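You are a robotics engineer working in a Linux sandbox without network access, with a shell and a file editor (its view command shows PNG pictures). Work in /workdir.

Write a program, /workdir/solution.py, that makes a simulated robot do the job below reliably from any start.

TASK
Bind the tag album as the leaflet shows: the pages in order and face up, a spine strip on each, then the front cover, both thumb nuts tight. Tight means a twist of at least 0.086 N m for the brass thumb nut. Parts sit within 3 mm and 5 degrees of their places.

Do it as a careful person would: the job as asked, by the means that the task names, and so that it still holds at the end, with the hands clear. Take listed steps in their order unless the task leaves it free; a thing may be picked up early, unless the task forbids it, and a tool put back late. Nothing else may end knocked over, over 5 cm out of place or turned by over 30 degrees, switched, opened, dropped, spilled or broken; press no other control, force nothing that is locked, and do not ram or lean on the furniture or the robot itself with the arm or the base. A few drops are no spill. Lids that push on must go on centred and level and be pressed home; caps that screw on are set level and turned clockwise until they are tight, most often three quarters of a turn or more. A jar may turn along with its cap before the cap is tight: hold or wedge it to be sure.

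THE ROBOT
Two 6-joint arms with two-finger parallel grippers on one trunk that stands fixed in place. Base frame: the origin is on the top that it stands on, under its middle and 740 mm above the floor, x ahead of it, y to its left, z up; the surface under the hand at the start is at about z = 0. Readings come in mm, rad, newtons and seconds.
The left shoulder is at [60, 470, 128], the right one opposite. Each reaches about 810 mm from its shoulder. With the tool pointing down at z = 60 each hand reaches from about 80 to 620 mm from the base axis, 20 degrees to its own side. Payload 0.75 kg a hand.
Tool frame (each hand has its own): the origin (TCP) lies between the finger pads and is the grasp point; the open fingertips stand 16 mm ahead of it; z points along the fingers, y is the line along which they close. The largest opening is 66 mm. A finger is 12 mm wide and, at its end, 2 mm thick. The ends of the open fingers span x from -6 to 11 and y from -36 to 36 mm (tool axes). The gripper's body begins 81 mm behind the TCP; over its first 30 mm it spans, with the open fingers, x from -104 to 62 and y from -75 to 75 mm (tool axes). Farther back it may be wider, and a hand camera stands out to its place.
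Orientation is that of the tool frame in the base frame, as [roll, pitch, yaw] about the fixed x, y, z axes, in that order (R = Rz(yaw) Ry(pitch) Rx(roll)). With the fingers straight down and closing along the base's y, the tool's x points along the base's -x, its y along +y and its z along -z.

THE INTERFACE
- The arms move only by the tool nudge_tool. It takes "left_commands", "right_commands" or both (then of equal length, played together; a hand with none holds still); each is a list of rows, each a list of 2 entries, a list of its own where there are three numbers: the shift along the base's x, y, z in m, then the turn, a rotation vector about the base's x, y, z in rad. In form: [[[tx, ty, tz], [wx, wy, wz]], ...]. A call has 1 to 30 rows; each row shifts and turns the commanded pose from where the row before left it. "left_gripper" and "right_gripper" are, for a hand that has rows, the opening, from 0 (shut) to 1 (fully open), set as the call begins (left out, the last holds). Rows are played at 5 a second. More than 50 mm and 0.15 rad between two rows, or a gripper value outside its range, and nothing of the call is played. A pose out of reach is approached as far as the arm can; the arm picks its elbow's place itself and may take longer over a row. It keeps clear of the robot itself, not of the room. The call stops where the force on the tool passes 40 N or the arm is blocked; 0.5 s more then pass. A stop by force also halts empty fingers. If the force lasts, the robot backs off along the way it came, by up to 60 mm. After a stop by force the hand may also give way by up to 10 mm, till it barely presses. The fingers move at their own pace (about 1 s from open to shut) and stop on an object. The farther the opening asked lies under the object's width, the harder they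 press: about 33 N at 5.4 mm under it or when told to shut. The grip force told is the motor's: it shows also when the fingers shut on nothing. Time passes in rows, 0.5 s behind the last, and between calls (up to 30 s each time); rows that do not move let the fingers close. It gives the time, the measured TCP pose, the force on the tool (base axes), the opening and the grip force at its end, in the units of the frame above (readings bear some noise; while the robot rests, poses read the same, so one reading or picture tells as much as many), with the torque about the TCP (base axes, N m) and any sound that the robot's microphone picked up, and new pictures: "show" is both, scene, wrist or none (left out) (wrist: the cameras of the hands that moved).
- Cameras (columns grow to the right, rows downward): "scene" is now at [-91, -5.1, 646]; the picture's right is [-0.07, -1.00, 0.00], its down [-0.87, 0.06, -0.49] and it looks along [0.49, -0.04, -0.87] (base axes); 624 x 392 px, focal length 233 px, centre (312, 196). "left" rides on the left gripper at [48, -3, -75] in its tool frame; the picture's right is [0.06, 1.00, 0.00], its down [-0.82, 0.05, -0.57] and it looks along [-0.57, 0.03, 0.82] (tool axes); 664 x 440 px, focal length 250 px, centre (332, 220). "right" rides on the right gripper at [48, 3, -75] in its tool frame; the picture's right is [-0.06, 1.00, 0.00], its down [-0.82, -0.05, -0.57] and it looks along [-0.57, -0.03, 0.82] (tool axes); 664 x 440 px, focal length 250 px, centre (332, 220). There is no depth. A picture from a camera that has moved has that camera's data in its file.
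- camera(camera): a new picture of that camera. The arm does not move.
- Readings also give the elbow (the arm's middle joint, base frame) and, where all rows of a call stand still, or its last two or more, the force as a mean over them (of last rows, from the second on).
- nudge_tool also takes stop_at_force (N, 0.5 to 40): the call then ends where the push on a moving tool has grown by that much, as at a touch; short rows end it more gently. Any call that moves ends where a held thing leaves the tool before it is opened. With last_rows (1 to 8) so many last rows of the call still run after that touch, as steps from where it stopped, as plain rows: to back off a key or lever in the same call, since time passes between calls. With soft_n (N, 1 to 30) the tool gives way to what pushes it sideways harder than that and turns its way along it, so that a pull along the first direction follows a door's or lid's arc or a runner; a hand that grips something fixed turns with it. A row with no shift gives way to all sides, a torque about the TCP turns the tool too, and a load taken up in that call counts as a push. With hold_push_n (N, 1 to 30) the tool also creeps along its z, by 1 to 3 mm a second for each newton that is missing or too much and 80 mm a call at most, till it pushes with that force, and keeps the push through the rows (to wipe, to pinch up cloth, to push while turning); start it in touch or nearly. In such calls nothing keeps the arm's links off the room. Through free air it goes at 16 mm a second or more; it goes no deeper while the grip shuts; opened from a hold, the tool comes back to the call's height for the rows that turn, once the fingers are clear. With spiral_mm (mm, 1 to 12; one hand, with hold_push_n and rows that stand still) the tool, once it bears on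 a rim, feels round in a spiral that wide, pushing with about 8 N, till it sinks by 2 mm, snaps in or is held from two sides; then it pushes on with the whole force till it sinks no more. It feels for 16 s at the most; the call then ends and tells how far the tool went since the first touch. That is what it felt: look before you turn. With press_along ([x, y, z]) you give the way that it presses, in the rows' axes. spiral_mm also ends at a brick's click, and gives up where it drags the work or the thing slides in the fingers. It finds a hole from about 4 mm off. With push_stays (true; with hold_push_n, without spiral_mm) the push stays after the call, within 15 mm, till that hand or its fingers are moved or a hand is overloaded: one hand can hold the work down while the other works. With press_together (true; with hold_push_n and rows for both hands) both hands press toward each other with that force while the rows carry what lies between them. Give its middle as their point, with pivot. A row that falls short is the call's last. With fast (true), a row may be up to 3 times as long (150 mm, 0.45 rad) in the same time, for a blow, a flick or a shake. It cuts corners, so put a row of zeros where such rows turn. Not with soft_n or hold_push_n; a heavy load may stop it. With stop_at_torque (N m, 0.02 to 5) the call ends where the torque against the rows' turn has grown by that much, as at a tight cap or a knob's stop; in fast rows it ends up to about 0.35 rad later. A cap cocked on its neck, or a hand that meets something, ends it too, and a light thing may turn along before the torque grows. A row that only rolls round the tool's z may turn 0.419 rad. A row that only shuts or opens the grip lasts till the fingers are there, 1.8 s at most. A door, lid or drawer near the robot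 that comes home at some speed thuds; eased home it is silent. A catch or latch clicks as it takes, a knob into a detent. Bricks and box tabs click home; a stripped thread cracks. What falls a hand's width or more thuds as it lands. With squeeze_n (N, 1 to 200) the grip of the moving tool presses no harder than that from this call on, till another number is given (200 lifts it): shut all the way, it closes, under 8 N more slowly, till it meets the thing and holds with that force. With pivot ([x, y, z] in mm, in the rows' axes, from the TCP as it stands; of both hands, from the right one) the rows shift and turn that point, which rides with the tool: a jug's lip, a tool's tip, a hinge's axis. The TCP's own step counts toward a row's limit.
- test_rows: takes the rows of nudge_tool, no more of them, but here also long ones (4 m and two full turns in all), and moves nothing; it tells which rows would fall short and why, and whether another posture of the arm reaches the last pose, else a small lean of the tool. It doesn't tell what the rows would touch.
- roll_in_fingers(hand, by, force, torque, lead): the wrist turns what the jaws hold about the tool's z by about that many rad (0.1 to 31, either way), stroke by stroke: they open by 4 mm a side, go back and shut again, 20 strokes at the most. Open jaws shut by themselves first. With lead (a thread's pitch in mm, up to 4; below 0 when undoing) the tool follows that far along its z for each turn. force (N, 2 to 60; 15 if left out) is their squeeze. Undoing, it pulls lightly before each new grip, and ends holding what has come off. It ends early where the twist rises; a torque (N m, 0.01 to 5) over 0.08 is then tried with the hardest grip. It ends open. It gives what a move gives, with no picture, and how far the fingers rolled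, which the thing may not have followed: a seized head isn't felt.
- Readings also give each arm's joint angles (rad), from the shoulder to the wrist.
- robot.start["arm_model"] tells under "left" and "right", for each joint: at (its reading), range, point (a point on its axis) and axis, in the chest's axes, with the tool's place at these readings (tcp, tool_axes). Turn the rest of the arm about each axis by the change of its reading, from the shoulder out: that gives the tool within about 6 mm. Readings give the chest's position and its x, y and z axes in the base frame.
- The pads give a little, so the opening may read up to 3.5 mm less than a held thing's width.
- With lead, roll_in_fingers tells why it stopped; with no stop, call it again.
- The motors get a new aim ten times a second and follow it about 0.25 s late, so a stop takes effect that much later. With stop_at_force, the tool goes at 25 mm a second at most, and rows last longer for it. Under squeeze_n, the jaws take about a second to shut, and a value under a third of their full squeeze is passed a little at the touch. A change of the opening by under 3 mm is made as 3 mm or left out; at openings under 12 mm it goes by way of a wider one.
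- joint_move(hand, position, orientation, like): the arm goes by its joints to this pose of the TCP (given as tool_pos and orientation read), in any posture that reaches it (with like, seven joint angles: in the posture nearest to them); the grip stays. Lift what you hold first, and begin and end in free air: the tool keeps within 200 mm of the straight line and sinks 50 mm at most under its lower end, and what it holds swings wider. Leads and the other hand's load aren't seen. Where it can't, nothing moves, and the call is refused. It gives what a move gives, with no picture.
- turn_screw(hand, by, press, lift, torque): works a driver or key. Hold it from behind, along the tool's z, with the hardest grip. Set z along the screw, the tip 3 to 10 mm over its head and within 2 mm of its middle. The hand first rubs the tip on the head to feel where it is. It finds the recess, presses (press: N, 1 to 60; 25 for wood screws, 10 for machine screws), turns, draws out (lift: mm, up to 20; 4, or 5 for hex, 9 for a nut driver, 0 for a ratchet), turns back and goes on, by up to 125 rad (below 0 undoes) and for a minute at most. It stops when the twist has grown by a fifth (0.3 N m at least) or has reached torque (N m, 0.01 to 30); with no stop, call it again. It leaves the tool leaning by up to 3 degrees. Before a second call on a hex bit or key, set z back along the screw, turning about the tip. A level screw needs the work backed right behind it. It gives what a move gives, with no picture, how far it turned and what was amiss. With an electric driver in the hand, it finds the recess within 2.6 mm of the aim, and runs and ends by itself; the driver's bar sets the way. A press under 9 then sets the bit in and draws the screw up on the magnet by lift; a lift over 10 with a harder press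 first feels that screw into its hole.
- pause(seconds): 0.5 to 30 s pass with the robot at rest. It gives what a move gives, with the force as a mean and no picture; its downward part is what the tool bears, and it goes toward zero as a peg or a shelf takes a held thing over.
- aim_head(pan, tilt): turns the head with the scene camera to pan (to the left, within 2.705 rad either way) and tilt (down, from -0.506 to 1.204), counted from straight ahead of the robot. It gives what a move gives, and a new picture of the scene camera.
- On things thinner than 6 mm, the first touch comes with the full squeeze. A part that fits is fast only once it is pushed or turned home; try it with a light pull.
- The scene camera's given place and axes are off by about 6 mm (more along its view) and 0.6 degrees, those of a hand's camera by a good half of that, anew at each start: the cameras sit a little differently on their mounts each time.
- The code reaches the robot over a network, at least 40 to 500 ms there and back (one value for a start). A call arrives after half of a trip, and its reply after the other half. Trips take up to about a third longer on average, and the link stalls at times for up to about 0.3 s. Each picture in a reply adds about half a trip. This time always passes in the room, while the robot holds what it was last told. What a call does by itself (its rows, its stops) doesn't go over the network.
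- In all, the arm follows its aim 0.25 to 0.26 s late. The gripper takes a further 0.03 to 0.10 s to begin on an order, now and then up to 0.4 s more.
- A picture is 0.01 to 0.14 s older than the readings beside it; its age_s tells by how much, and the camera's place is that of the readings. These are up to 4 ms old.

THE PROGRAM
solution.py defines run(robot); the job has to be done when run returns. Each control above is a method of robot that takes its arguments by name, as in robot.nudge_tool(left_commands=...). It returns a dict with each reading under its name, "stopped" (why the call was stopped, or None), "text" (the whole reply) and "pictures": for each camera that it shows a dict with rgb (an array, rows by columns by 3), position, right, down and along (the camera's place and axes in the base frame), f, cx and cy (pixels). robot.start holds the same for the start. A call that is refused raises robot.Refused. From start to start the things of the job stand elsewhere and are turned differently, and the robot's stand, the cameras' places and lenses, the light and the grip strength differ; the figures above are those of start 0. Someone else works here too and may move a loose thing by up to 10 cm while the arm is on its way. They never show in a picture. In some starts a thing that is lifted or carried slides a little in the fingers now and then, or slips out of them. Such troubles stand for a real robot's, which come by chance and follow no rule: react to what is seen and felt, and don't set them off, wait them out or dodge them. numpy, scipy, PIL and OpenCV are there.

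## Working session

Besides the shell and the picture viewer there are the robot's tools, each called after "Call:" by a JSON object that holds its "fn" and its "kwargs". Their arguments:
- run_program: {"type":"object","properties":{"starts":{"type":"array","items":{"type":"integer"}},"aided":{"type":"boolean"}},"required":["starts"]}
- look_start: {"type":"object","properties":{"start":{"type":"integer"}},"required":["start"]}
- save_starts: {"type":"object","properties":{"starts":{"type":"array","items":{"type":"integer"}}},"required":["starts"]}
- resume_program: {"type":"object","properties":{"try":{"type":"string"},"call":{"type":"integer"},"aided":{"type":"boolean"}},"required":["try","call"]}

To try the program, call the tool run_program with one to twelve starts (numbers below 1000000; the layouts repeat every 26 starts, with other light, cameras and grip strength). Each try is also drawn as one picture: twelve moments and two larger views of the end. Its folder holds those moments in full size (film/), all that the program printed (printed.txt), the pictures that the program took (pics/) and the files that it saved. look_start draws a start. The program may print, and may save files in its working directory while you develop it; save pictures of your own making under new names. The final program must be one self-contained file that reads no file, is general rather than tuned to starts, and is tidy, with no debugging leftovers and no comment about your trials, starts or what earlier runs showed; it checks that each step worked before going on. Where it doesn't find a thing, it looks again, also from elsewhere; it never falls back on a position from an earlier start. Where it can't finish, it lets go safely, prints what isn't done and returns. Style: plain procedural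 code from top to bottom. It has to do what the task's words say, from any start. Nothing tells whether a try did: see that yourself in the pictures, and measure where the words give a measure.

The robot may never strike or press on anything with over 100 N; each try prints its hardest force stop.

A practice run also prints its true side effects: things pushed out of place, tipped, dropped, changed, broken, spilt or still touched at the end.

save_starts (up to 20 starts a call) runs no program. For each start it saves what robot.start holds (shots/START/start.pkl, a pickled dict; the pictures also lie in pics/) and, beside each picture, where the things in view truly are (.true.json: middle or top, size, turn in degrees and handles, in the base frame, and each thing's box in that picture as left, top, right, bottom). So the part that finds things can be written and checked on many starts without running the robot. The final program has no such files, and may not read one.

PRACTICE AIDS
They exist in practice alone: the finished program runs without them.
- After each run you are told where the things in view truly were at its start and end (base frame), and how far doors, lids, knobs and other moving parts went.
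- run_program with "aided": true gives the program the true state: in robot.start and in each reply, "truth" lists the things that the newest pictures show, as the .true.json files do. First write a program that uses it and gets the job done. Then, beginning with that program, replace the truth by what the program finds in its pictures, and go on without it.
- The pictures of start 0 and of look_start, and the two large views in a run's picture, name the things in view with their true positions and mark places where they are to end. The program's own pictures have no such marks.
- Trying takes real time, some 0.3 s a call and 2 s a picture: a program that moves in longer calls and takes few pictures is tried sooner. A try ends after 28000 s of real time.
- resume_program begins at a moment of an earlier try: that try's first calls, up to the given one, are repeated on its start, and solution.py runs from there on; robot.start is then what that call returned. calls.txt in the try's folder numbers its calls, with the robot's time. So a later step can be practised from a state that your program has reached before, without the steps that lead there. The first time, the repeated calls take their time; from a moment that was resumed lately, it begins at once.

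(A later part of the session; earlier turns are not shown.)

```bash
cd /workdir; awk '/== bind \[cream/{p=1} p' runs/033_start10/dev.txt | grep -v "posts\|bind TROUBLE" | cut -c1-190 | head -50; echo; awk '/== bind \[strip 5/{p=1} p' runs/033_start11/dev.txt | grep -v "posts\|bind TROUBLE" | cut -c1-190 | head -44
```

```text
[237] == bind [cream page 2]
[240] survey cream page [(263, 414), (185, 459), (134, 312), (400, 63), (236, -468), (86, 81)]
[242]   measure cream page [(260.1 415.4 17.4 | 0.72 0.15 -92.79) 0.96]
[249]   descend True z 28.7 [ 0.72  0.06 -0.62] [-0.08 -0.15 -0.99] F [0.4, 0.2, 2.7]
[250]    before grip cream tag page [264.0, 412.0, 17.0] -94.0 (259.2 412.3 29.2 | -179.85 -0.08 88.20)
[251]    opening 53.3
[253] nudge_tool {} stopped in row 30 (left hand): the held thing left the tool; the commanded pose is now the measured one 
[253] go TROUBLE the left arm was stopped: stopped in row 30 (left hand): the held thing left the tool; the commanded pose is now the measured one
[257] == regain_album []
[262]   fit cream 0.51 [ 0.61 -0.93 -5.18] [-1.5   0.65 -0.86]
[262]   fit cream 0.43 [ 0.47 -1.11  0.55] [-6.53  1.18  0.73]
[262]   fit cream 0.28 [-0.07 -1.67  4.61] [-1.5   0.83 -2.63]
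[262] CHECK ('cream page', 2) False (157.7 8.0 9.0 | 0.00 0.00 -89.05)
[262] == bind [cream page 2]
[264]   measure cream page [(124.1 28.7 12.1 | 20.90 0.34 -90.25) 0.79]
[266]   measure cream page [(124.4 29.0 12.5 | 21.14 0.54 -90.16) 0.95]
[269]   descend False z 23.0 [  1.06 -10.49 -30.81] [-2.96 -4.22 -0.12] F [-0.8, 1.2, -0.9]
[272]   descend False z 23.0 [  0.81 -10.49 -32.72] [-3.17 -4.7  -0.35] F [-0.5, 0.2, -2.7]
[273]    before grip cream tag page [122.0, 26.0, 13.0] -91.0 (119.6 36.4 55.9 | 163.63 -3.64 89.90)
[274]    opening 0.0
[274] pick TROUBLE the cream page is not in the hand
[279] go TROUBLE the left arm fell short
[279] clear_hands TROUBLE the left arm fell short
[279] == regain_album []
[283]   fit cream 0.46 [ 0.59 -0.98 -5.35] [-0.92  0.58 -0.89]
[283]   fit cream 0.36 [ 0.07 -2.23 -0.66] [-5.05  1.3  -0.68]
[283]   fit cream 0.42 [-0.05 -2.95  2.62] [-0.58 -2.16  0.12]
[283] CHECK ('cream page', 2) False (157.6 7.9 9.0 | 0.00 0.00 -89.18)
[283] == bind [cream page 2]
[285]   measure cream page [(124.3 28.9 12.5 | 21.09 0.48 -90.18) 0.95]
[293] go TROUBLE the left arm fell short
[293] clear_hands TROUBLE the left arm fell short
[293] == regain_album []
[297]   fit cream 0.63 [ 0.69 -0.02 -4.31] [0.71 1.48 0.67]
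[297]   fit cream 0.43 [ 0.33 -1.58  2.34] [-3.17  0.42  0.51]
[297]   fit cream 0.33 [ 0.01 -2.71  3.4 ] [-0.09 -0.56 -0.45]
[297] CHECK ('cream page', 2) False (157.8 7.7 9.0 | 0.00 0.00 -89.07)
[297] == bind [cream page 2]
[299]   measure cream page [(124.2 28.8 12.5 | 21.09 0.44 -90.21) 0.95]
[302]   descend False z 23.1 [  1.72  -8.82 -32.23] [-2.61 -5.15 -0.72] F [0.3, 1.1, -2.4]
[310] go TROUBLE the left arm fell short
[310] clear_hands TROUBLE the left arm fell short
[310] == regain_album []
[314]   fit cream 0.49 [ 0.54 -1.04 -5.54] [-1.41  0.27 -0.93]
[314]   fit cream 0.34 [ 0.37 -2.29  0.98] [-5.69  2.37 -0.61]
[314]   fit cream 0.35 [ 0.02 -2.74  3.3 ] [-2.35 -1.88 -0.26]
[314] CHECK ('cream page', 2) False (157.7 7.8 9.0 | 0.00 0.00 -89.07)
[314] == bind [cream page 2]
[316]   measure cream page [(124.4 28.7 12.7 | 21.21 0.46 -90.11) 0.96]
[319]   descend False z 23.2 [  1.17  -9.68 -30.32] [-3.34 -5.06 -0.59] F [-0.4, 0.7, -2.2]

[374] == bind [strip 5]
[376]   measure strip [(145.9 -86.5 26.8 | 0.22 -0.19 1.77) 0.32]
[376]   measure strip [(28.3 -7.3 24.0 | -0.19 -0.24 169.45) 0.26]
[376]   measure strip [(33.2 -48.6 26.4 | -1.12 -2.75 6.65) 0.21]
[376]   measure strip [(60.3 -32.7 23.8 | -0.15 -0.60 90.49) 0.24]
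[376]   measure strip [(193.2 -70.2 22.7 | -0.07 0.65 17.76) 0.00]
[376]   measure strip [(26.4 -26.1 16.5 | -1.34 -2.58 -1.99) 0.16]
[378] survey strip [(146, -456), (131, -531), (122, -393), (182, -150), (353, -288), (80, 369)]
[380]   measure strip [(191.7 -157.9 4.8 | -8.64 -3.74 95.10) 0.89]
[392]   descend False z 16.2 [-0.13 -1.25 -3.97] [-0.13  0.68 -0.09] F [-0.7, -0.8, 6.7]
[397]   descend False z 16.2 [-3.04 -1.25 -4.79] [-0.35  0.74  0.19] F [0.5, -0.3, 6.1]
[398]    before grip black spine strip [191.0, -156.0, 6.0] -85.0 (192.8 -154.6 20.9 | -170.60 3.91 -85.05)
[399]    opening 2.2
[399] pick TROUBLE the strip is not in the hand
[402] == regain_album []
[406]   fit black 0.15 [0.53 0.34 0.53] [ 1.14 -0.7   0.5 ]
[406]   fit black 0.33 [-0.66  1.54  2.61] [-0.57 -2.99  1.25]
[406]   fit black 0.29 [-0.07  0.65  2.51] [-0.89 -0.21  1.49]
[406] CHECK ('strip', 5) False (157.5 -13.7 9.0 | 0.00 0.00 -88.50)
[406] == bind [strip 5]
[408]   measure strip [(187.2 -159.7 4.1 | 2.84 -0.69 95.25) 0.89]
[417]   descend False z 15.4 [-0.77  0.1  -6.44] [-0.21 -0.02  0.29] F [-1.7, -6.0, 10.7]
[418]    before grip black spine strip [183.0, -156.0, 2.0] -85.0 (187.7 -156.7 21.8 | -180.00 0.21 -85.04)
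[419] MOVED album parts board [291.0, -216.0, 7.0] -85.0 [283.0, -215.0, 7.0] -85.0 0
[419]    opening 0.0
[419] pick TROUBLE the strip is not in the hand
[422] == regain_album []
[426]   fit black 0.15 [-0.6   0.16 -0.9 ] [-0.91  0.18  0.67]
[426]   fit black 0.28 [0.82 0.43 1.52] [ 1.1   0.21 -0.33]
[426]   fit black 0.26 [0.54 0.6  3.28] [ 0.04 -2.92  1.06]
[426] CHECK ('strip', 5) False (154.2 -13.6 9.0 | 0.00 0.00 -90.88)
[426] == bind [strip 5]
[428]   measure strip [(182.8 -157.5 2.2 | -0.03 0.56 95.17) 0.95]
[436]   descend False z 13.5 [ 0.09  0.2  -8.4 ] [-0.02  0.36  0.1 ] F [-0.4, -1.2, 12.5]
[440]   descend False z 13.5 [-2.93 -0.35 -8.48] [-0.42  0.58  0.36] F [1.6, -1.5, 5.7]
[441]    before grip black spine strip [179.0, -157.0, 2.0] -85.0 (185.4 -154.3 22.0 | -179.39 0.37 -85.19)
[442]    opening 0.0
[442] pick TROUBLE the strip is not in the hand
[445] == regain_album []
[449]   fit black 0.25 [ 0.01  1.15 -1.06] [-2.06  0.63 -1.2 ]
[449]   fit black 0.31 [-0.11  1.65  2.68] [ 0.67 -2.71  1.31]
[449]   fit black 0.28 [-0.13  1.77  0.86] [1.25 1.3  0.49]
[449] CHECK ('strip', 5) False (151.9 -12.5 9.0 | 0.00 0.00 -92.58)
[449] == bind [strip 5]
```

View /workdir/runs/033_start10/film.png

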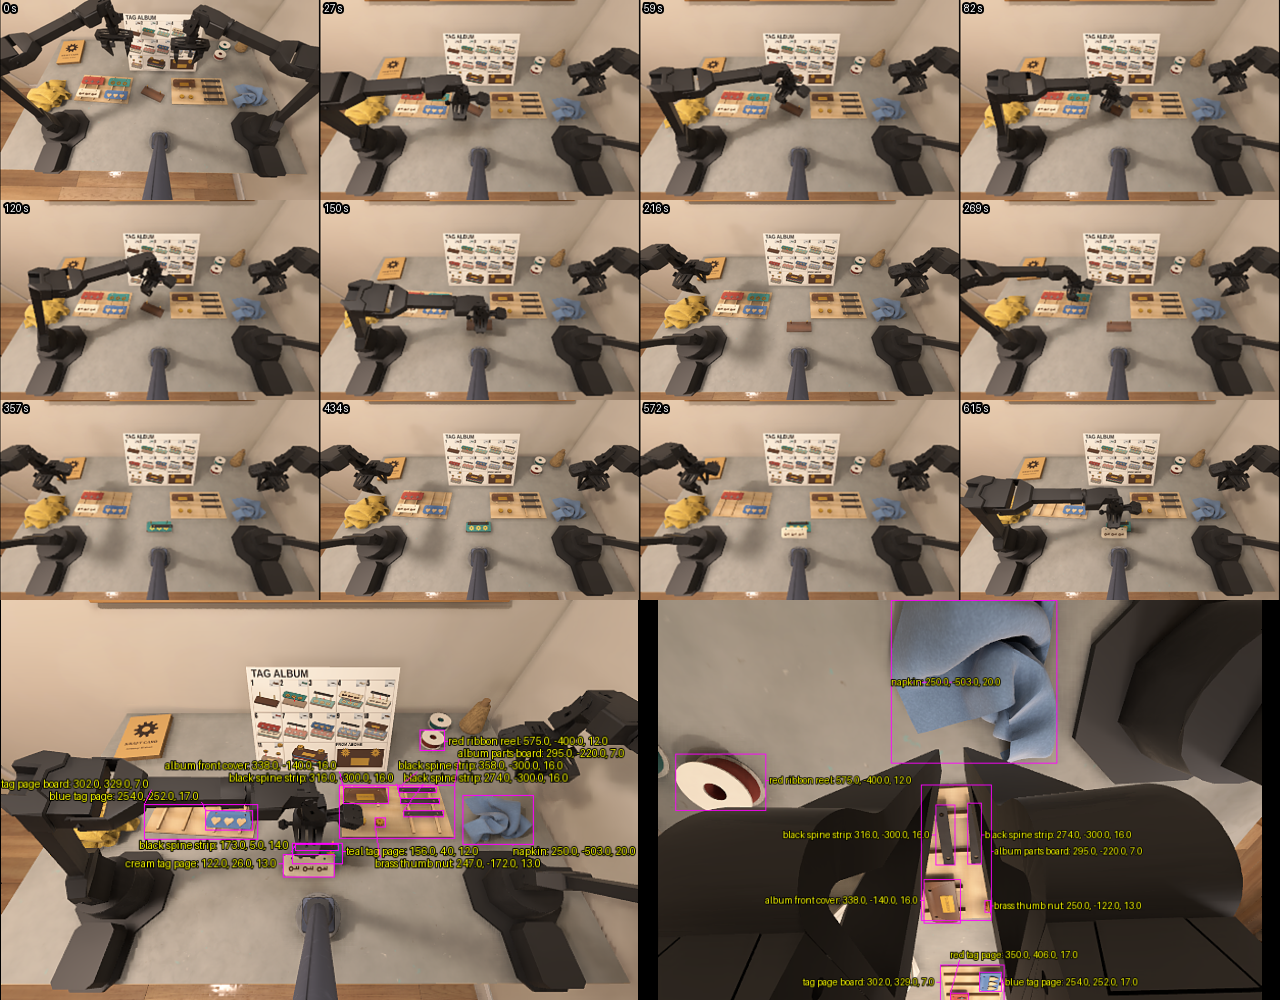

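View /workdir/runs/033_start11/film.png

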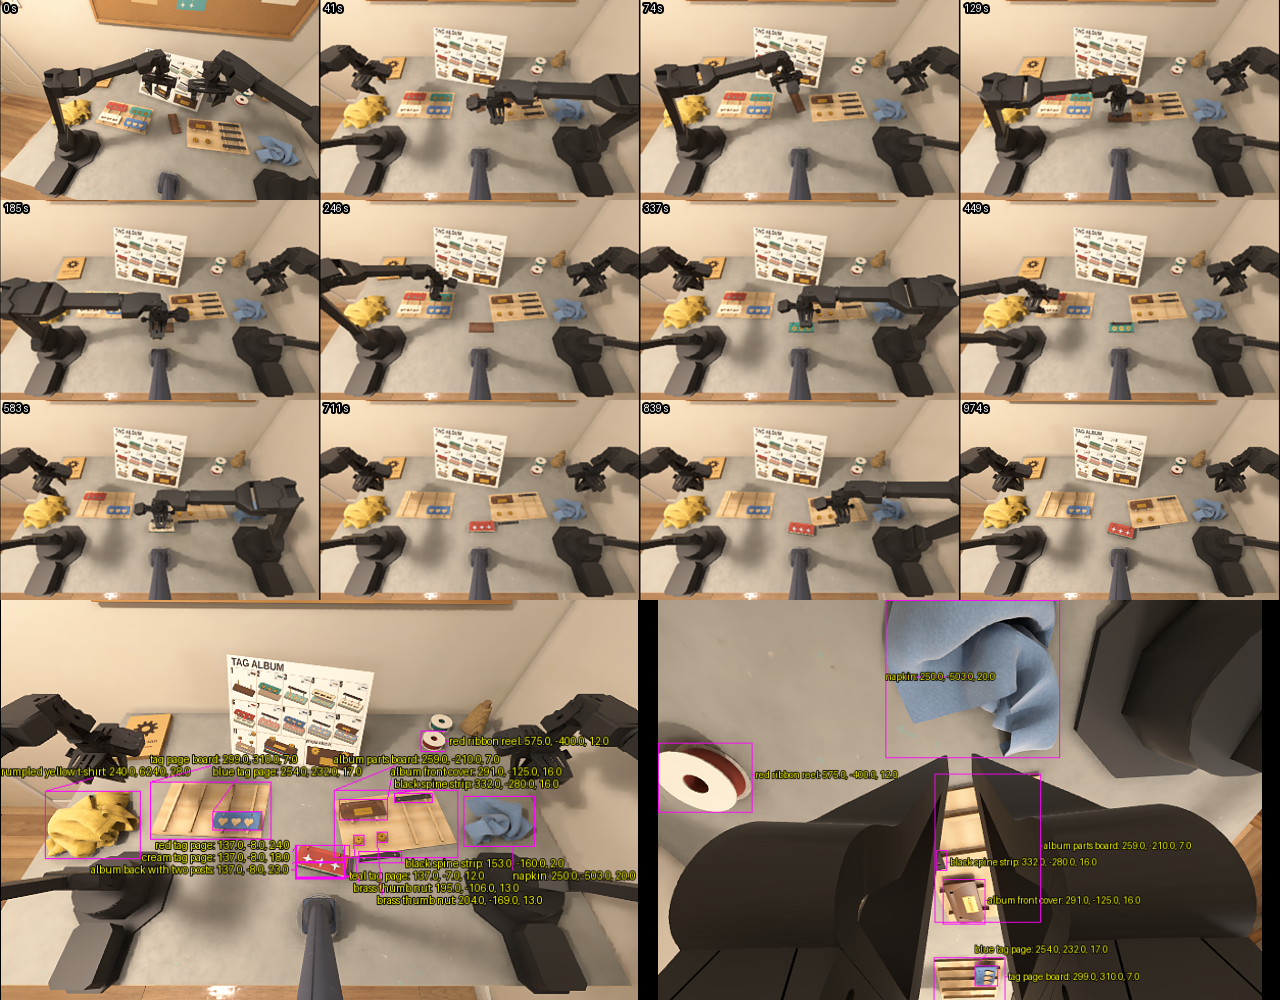

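```bash
cd /workdir; wc -l src/*.py; cat src/a_head.py src/b_arm.py
```

```text
  121 src/a_head.py
  207 src/b_arm.py
  317 src/c_eye.py
  625 src/d_job.py
   35 src/e1.py
   74 src/e2.py
   56 src/e2lib.py
   76 src/e3.py
   51 src/e4.py
    6 src/e5.py
   18 src/stress.py
   21 src/t_id.py
   34 src/t_motion.py
  112 src/z_dev.py
 1753 total
"""Binds the tag album: pages and spine strips onto the posts, then the cover and both thumb nuts.

Lengths are in mm and angles in rad. Poses are 4 x 4 matrices. A part's frame lies in the middle
of its top face, x along it, y towards its spine, z up. The album's frame is that of its back.
"""
from types import SimpleNamespace

import cv2
import numpy as np
from scipy.optimize import least_squares
from scipy.spatial.transform import Rotation

DEG = np.pi / 180

# The robot
JOINTS = [0, 1, 3, 4, 5, 6]
FRICTION = np.array([0.004, 0.012, 0.005, 0.0025, 0.0, 0.005])  # how far each joint trails its aim
FULL_OPENING = 66.0
FINGERTIP = 16.0
PAD_MIDDLE = 3.0
TIPS = np.array((PAD_MIDDLE, 0, FINGERTIP))
CAMERA_TURN = {"left": (-28.08, -26.44, 83.57), "right": (-26.86, -28.55, 90.16)}  # degrees
FINGER = np.array([(14.36, 13.13, -10), (9.18, 1.97, 15.66), (7.4, 0.13, 15.44), (-0.59, 0.19, 15.66),
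                   (-22.3, 6.16, -45)])  # a shut finger's outline as the hand's camera sees it

# The album, as the leaflet shows it
ORDER = ["teal page", "strip", "cream page", "strip", "red page", "strip", "blue page", "strip", "cover"]
POSTS = np.array([(-42.0, 17.0), (42.0, 17.0)])
POST_RADIUS = 2.5
FLAT_RADIUS = 1.55
POST_HEIGHT = 36.0
BACK_TOP = 9.0
RAIL_TOP = 14.0
BOARD_TOP = 6.0
LAYER = 3.0
COVER_TOP = LAYER * len(ORDER)
NUT_HEIGHT = 13.0
NUT_SINKS = 3.7  # how far a nut slips onto its post before the thread takes
NUT_TRAVEL = 4.8  # how far it is then screwed down to the cover
PITCH = 0.8
TIGHT = 0.16  # N m: well over the 0.086 asked for, because the wrist feels a twist only roughly

# Bounds of log(red / green), log(blue / green), their sum and log(green), each less that of the table
COLOURS = {
    "teal": ((-1.2, -0.16, -9, -0.9), (-0.25, 0.14, 9, 0.4)),
    "cream": ((-0.15, -0.1, -9, 0.0), (0.05, 0.25, 9, 2.0)),
    "red": ((0.42, -0.25, -9, -1.4), (1.3, 0.08, 9, 0.1)),
    "blue": ((-0.7, 0.22, -9, -1.2), (-0.17, 0.7, 9, 0.2)),
    "brown": ((0.18, -0.33, 0.03, -1.8), (0.42, -0.02, 9, -0.6)),
    "black": ((-0.15, -0.08, -9, -3.0), (0.1, 0.3, 9, -1.1)),
    "brass": ((-0.05, -3.0, -9, -1.0), (0.6, -0.55, 9, 1.0)),
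}

job = SimpleNamespace()


class Trouble(Exception):
    """A step could not be finished."""


# ---------------------------------------------------------------- poses

def frame(position=(0, 0, 0), turn=(0, 0, 0)):
    pose = np.eye(4)
    pose[:3, :3] = cv2.Rodrigues(np.array(turn, float))[0]
    pose[:3, 3] = position
    return pose


def shift(x=0.0, y=0.0, z=0.0):
    return frame((x, y, z))


def lying(x, y, z, yaw):
    return frame((x, y, z), (0, 0, yaw))


def pointing_down(x, y, z, yaw):
    return lying(x, y, z, yaw) @ frame(turn=(0, np.pi, 0))


def spin(angle):
    return frame(turn=(0, 0, angle))


def yaw_of(pose):
    return np.arctan2(pose[1, 0], pose[0, 0])


def tilt_of(pose):
    return np.arccos(np.clip(pose[2, 2], -1, 1))


def levelled(pose):
    return lying(*pose[:3, 3], yaw_of(pose))


def wrap(angle):
    return (angle + np.pi) % (2 * np.pi) - np.pi


def inverse(pose):
    return np.linalg.inv(pose)


def carry(pose, points):
    return np.asarray(points, float) @ pose[:3, :3].T + pose[:3, 3]


def length(vectors):
    return np.linalg.norm(vectors, axis=-1)


def gap(goal, pose):
    """The shift and the turn, in the outer frame's axes, that lead from pose to goal."""
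    turn = Rotation.from_matrix(goal[:3, :3] @ pose[:3, :3].T).as_rotvec()
    return np.r_[goal[:3, 3] - pose[:3, 3], turn]


def apart(pose, other):
    return length(pose[:2, 3] - other[:2, 3])


# ---------------------------------------------------------------- arms

def make_arm(name, start):
    model = start["arm_model"][name]
    side = 1 if name == "left" else -1
    chest = np.array(start["chest position"], float)
    axes = np.array(model["axis"], float)[JOINTS]
    arm = SimpleNamespace(
        name=name, side=side, at=np.array(model["at"])[JOINTS], axes=axes / length(axes)[:, None],
        home=frame(model["tcp"] + chest, Rotation.from_matrix(np.transpose(model["tool_axes"])).as_rotvec()),
        points=np.array(model["point"])[JOINTS] + chest, limits=np.array(model["range"])[JOINTS],
        mount=frame((48, -3 * side, -75), np.array(CAMERA_TURN[name]) * DEG), table_tone=np.zeros(4),
        offsets=np.zeros(6), sag=np.zeros(6), lean=np.zeros(6), load=None, upright=None)
    read_arm(arm, start)
    arm.aim = arm.q
    return arm


def chain(arm, q):
    """The tool's pose and its Jacobian at these joint angles."""
    pose, axes, points = np.eye(4), [], []
    for axis, point, angle in zip(arm.axes, arm.points, q - arm.at):
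        axes.append(pose[:3, :3] @ axis)
        points.append(carry(pose, point))
        link = frame(turn=axis * angle)
        link[:3, 3] = point - link[:3, :3] @ point
        pose = pose @ link
    pose = pose @ arm.home
    return pose, np.vstack([np.cross(axes, pose[:3, 3] - np.array(points)).T, np.transpose(axes)])


def solve(arm, goal, q):
    """The joint angles near q that give this tool pose."""
    for _ in range(60):
        pose, jacobian = chain(arm, q)
        step = np.linalg.lstsq(jacobian, gap(goal, pose), rcond=1e-7)[0]
        q = q + step / max(1, np.abs(step).max() / 0.3)
        if np.abs(step).max() < 1e-5:
            break
    return q


def joints_for(arm, goal):
    """The joint readings at which the tool truly has this pose, or None if it is out of reach."""
    q = solve(arm, goal, arm.q + arm.offsets)
    missed = np.abs(gap(goal, chain(arm, q)[0])).max() > 0.05
    q = q - arm.offsets
    q[5] = wrap(q[5])
    cramped = length(goal[:2, 3] - arm.points[0, :2]) < 180
    if missed or cramped or np.any(q < arm.limits[:, 0] + 0.04) or np.any(q > arm.limits[:, 1] - 0.04):
        return None
    return q


def tool(arm):
    return chain(arm, arm.q + arm.offsets)[0]


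def read_arm(arm, reply):
    told = frame(reply[arm.name + "_tool_pos"],
                 Rotation.from_euler("xyz", reply[arm.name + "_orientation"]).as_rotvec())
    arm.q = solve(arm, told, np.array(reply[arm.name + "_joint angles"])[JOINTS])
    arm.opening = reply[arm.name + "_grip_width"]


def note(reply):
    job.reply = reply
    for arm in job.arms:
        read_arm(arm, reply)
    return reply


def play(arm, aims, **options):
    """Sends joint aims as rows. Tells why the motion was stopped, if it was."""
    for first in range(0, len(aims), 30):
        part = aims[first:first + 30]
        poses = [chain(arm, q)[0] for q in [arm.aim] + part]
        steps = [gap(after, before) for before, after in zip(poses, poses[1:])]
        rows = [[(step[:3] / 1000).tolist(), step[3:].tolist()] for step in steps]
        reply = note(job.robot.nudge_tool(**{arm.name + "_commands": rows}, **options))
        arm.aim = part[-1]
        if reply["stopped"]:
            for each in job.arms:
                each.aim = each.q
            return reply["stopped"]
    return None


def move(arm, aims, **options):
    stopped = play(arm, aims + aims[-1:], **options)
    if stopped:
        raise Trouble(f"the {arm.name} arm was stopped: {stopped}")
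    if np.abs(arm.aim - arm.q).max() > 0.13:
        swing(arm, tool(arm), arm.q)
        raise Trouble(f"the {arm.name} arm fell short")


def plan(arm, goals, pace):
    """Joint readings along straight lines through the goals, easing in and out of each."""
    path, start = [], arm.q
    for goal in goals:
        end = joints_for(arm, goal)
        if end is None:
            raise Trouble(f"the {arm.name} hand cannot reach {goal[:3, 3].round()}")
        origin = chain(arm, start + arm.offsets)[0][:3, 3]
        rows = max(length(goal[:3, 3] - origin) / pace, np.abs(end - start).sum() / 0.2,
                   abs(end[5] - start[5]) / 0.085)
        count = int(np.ceil(1.3 * rows)) + 1
        speed = np.minimum(1, np.minimum(np.arange(1, count + 1), np.arange(count, 0, -1)) / (1 + count / 5))
        for share in np.cumsum(speed) / speed.sum():
            q = start + share * (end - start) + arm.offsets
            pose = chain(arm, q)[0]
            pose[:3, 3] = origin + share * (goal[:3, 3] - origin)
            path.append(solve(arm, pose, q) - arm.offsets)
        start = end
    return path


def go(arm, *goals, pace=35, **options):
    """Moves through the goals, with each joint's aim led ahead by its friction."""
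    aims, turned, last = [], arm.q, arm.q
    moved = np.zeros(6, bool)
    for q in plan(arm, goals, pace):
        way = np.sign(q - last)
        arm.lean = np.where(np.abs(q - turned) > 0.002, way, arm.lean)
        turned = np.where(way == arm.lean, q, turned)
        moved |= np.abs(q - arm.q) > 0.02
        aims.append(q + arm.sag + arm.lean * FRICTION)
        last = q
    move(arm, aims, **options)
    arm.sag = np.where(moved, arm.aim - arm.q - arm.lean * FRICTION, arm.sag)


def miss_at(arm, goal, point):
    """How far a point of the tool is from where it is to be."""
    pose = tool(arm)
    return np.r_[carry(goal, point) - carry(pose, point), gap(goal, pose)[3:]]


def step_down(arm, miss, point, drop, within):
    """One step of a descent. The wrist makes up for errors too small to move the big joints for."""
    pose, jacobian = chain(arm, arm.q + arm.offsets)
    jacobian[:3] += np.cross(jacobian[3:].T, pose[:3, :3] @ point).T
    levers = np.maximum(length(jacobian[:3].T), 45)
    fix = np.linalg.solve(jacobian, miss * (1, 1, 0, 1, 1, 1))
    large = np.abs(fix) * levers > 2.5
    fix[:3] *= (large[0], large[1:3].any(), large[1:3].any())
    flat = [0, 1, 5]
    fix[3:] = np.linalg.solve(jacobian[flat, 3:], miss[flat] - jacobian[flat, :3] @ fix[:3])
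    fix[[3, 5]] *= (np.abs(fix) * levers > 0.7 * within)[[3, 5]]
    step = 0.6 * fix + np.linalg.solve(jacobian, (0, 0, -drop, 0, 0, 0))
    lean = np.where(np.abs(step) * levers > 0.15, np.sign(step), arm.lean)
    aim = arm.aim + step + (lean - arm.lean) * FRICTION
    arm.lean = lean
    rows = int(max(drop / 4, np.abs(aim - arm.aim).sum() / 0.1)) + 1
    move(arm, list(np.linspace(arm.aim, aim, rows + 1)[1:]))


def descend(arm, goal, point=(0, 0, 0), within=1.0, gate=7.0):
    """Comes steadily down on the goal, lined up from the gate's height on. Tells whether it got there."""
    waits, owed, touching = 0, 0.0, arm.aim
    while owed < 9:
        miss = miss_at(arm, goal, point)
        height = -miss[2]
        if height < 0.7:
            return True
        drop = np.clip(0.7 * (height - gate), min(2.2, height + 0.3), 12)
        if max(length(miss[:2]), abs(miss[5]) * 45) > within and abs(height - gate) < 2.5 and waits < 7:
            drop, waits = 0.3, waits + 1
        step_down(arm, miss, point, drop, within)
        owed = max(0, owed + drop - height - miss_at(arm, goal, point)[2])
        touching = arm.aim if owed < 3 else touching
    move(arm, [(arm.aim + touching) / 2, touching])
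    return False


def swing(arm, goal, like):
    """Goes to a pose by the joints, in the posture nearest to like."""
    q = solve(arm, goal, like) - arm.offsets
    pose = chain(arm, q)[0]
    reply = note(job.robot.joint_move(hand=arm.name, position=pose[:3, 3].tolist(), like=np.insert(q, 2, 0).tolist(),
                                      orientation=Rotation.from_matrix(pose[:3, :3]).as_euler("xyz").tolist()))
    arm.aim, arm.sag, arm.lean = arm.q if reply["stopped"] else q, np.zeros(6), np.zeros(6)
    if reply["stopped"]:
        raise Trouble(f"the {arm.name} arm was stopped: {reply['stopped']}")


def relax(arm):
    """Takes the lead for friction off the joints' aims, so that nothing drags the hand one way."""
    aim, arm.lean = arm.aim - arm.lean * FRICTION, np.zeros(6)
    move(arm, [aim])


def circling(arm, centre, angle):
    """Joint aims that turn the tool about the upright line through a point."""
    pose, start = tool(arm), arm.q + arm.offsets
    aims, q = [], start
    for turn in np.linspace(0, angle, int(abs(angle) / 0.14) + 2)[1:]:
        q = solve(arm, frame(centre) @ spin(turn) @ frame(-centre) @ pose, q)
        aims.append(arm.aim + q - start)
    return aims


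def set_grip(arm, opening, squeeze=200):
    play(arm, [arm.aim] * 4, squeeze_n=squeeze, **{arm.name + "_gripper": min(1.0, opening / FULL_OPENING)})
```

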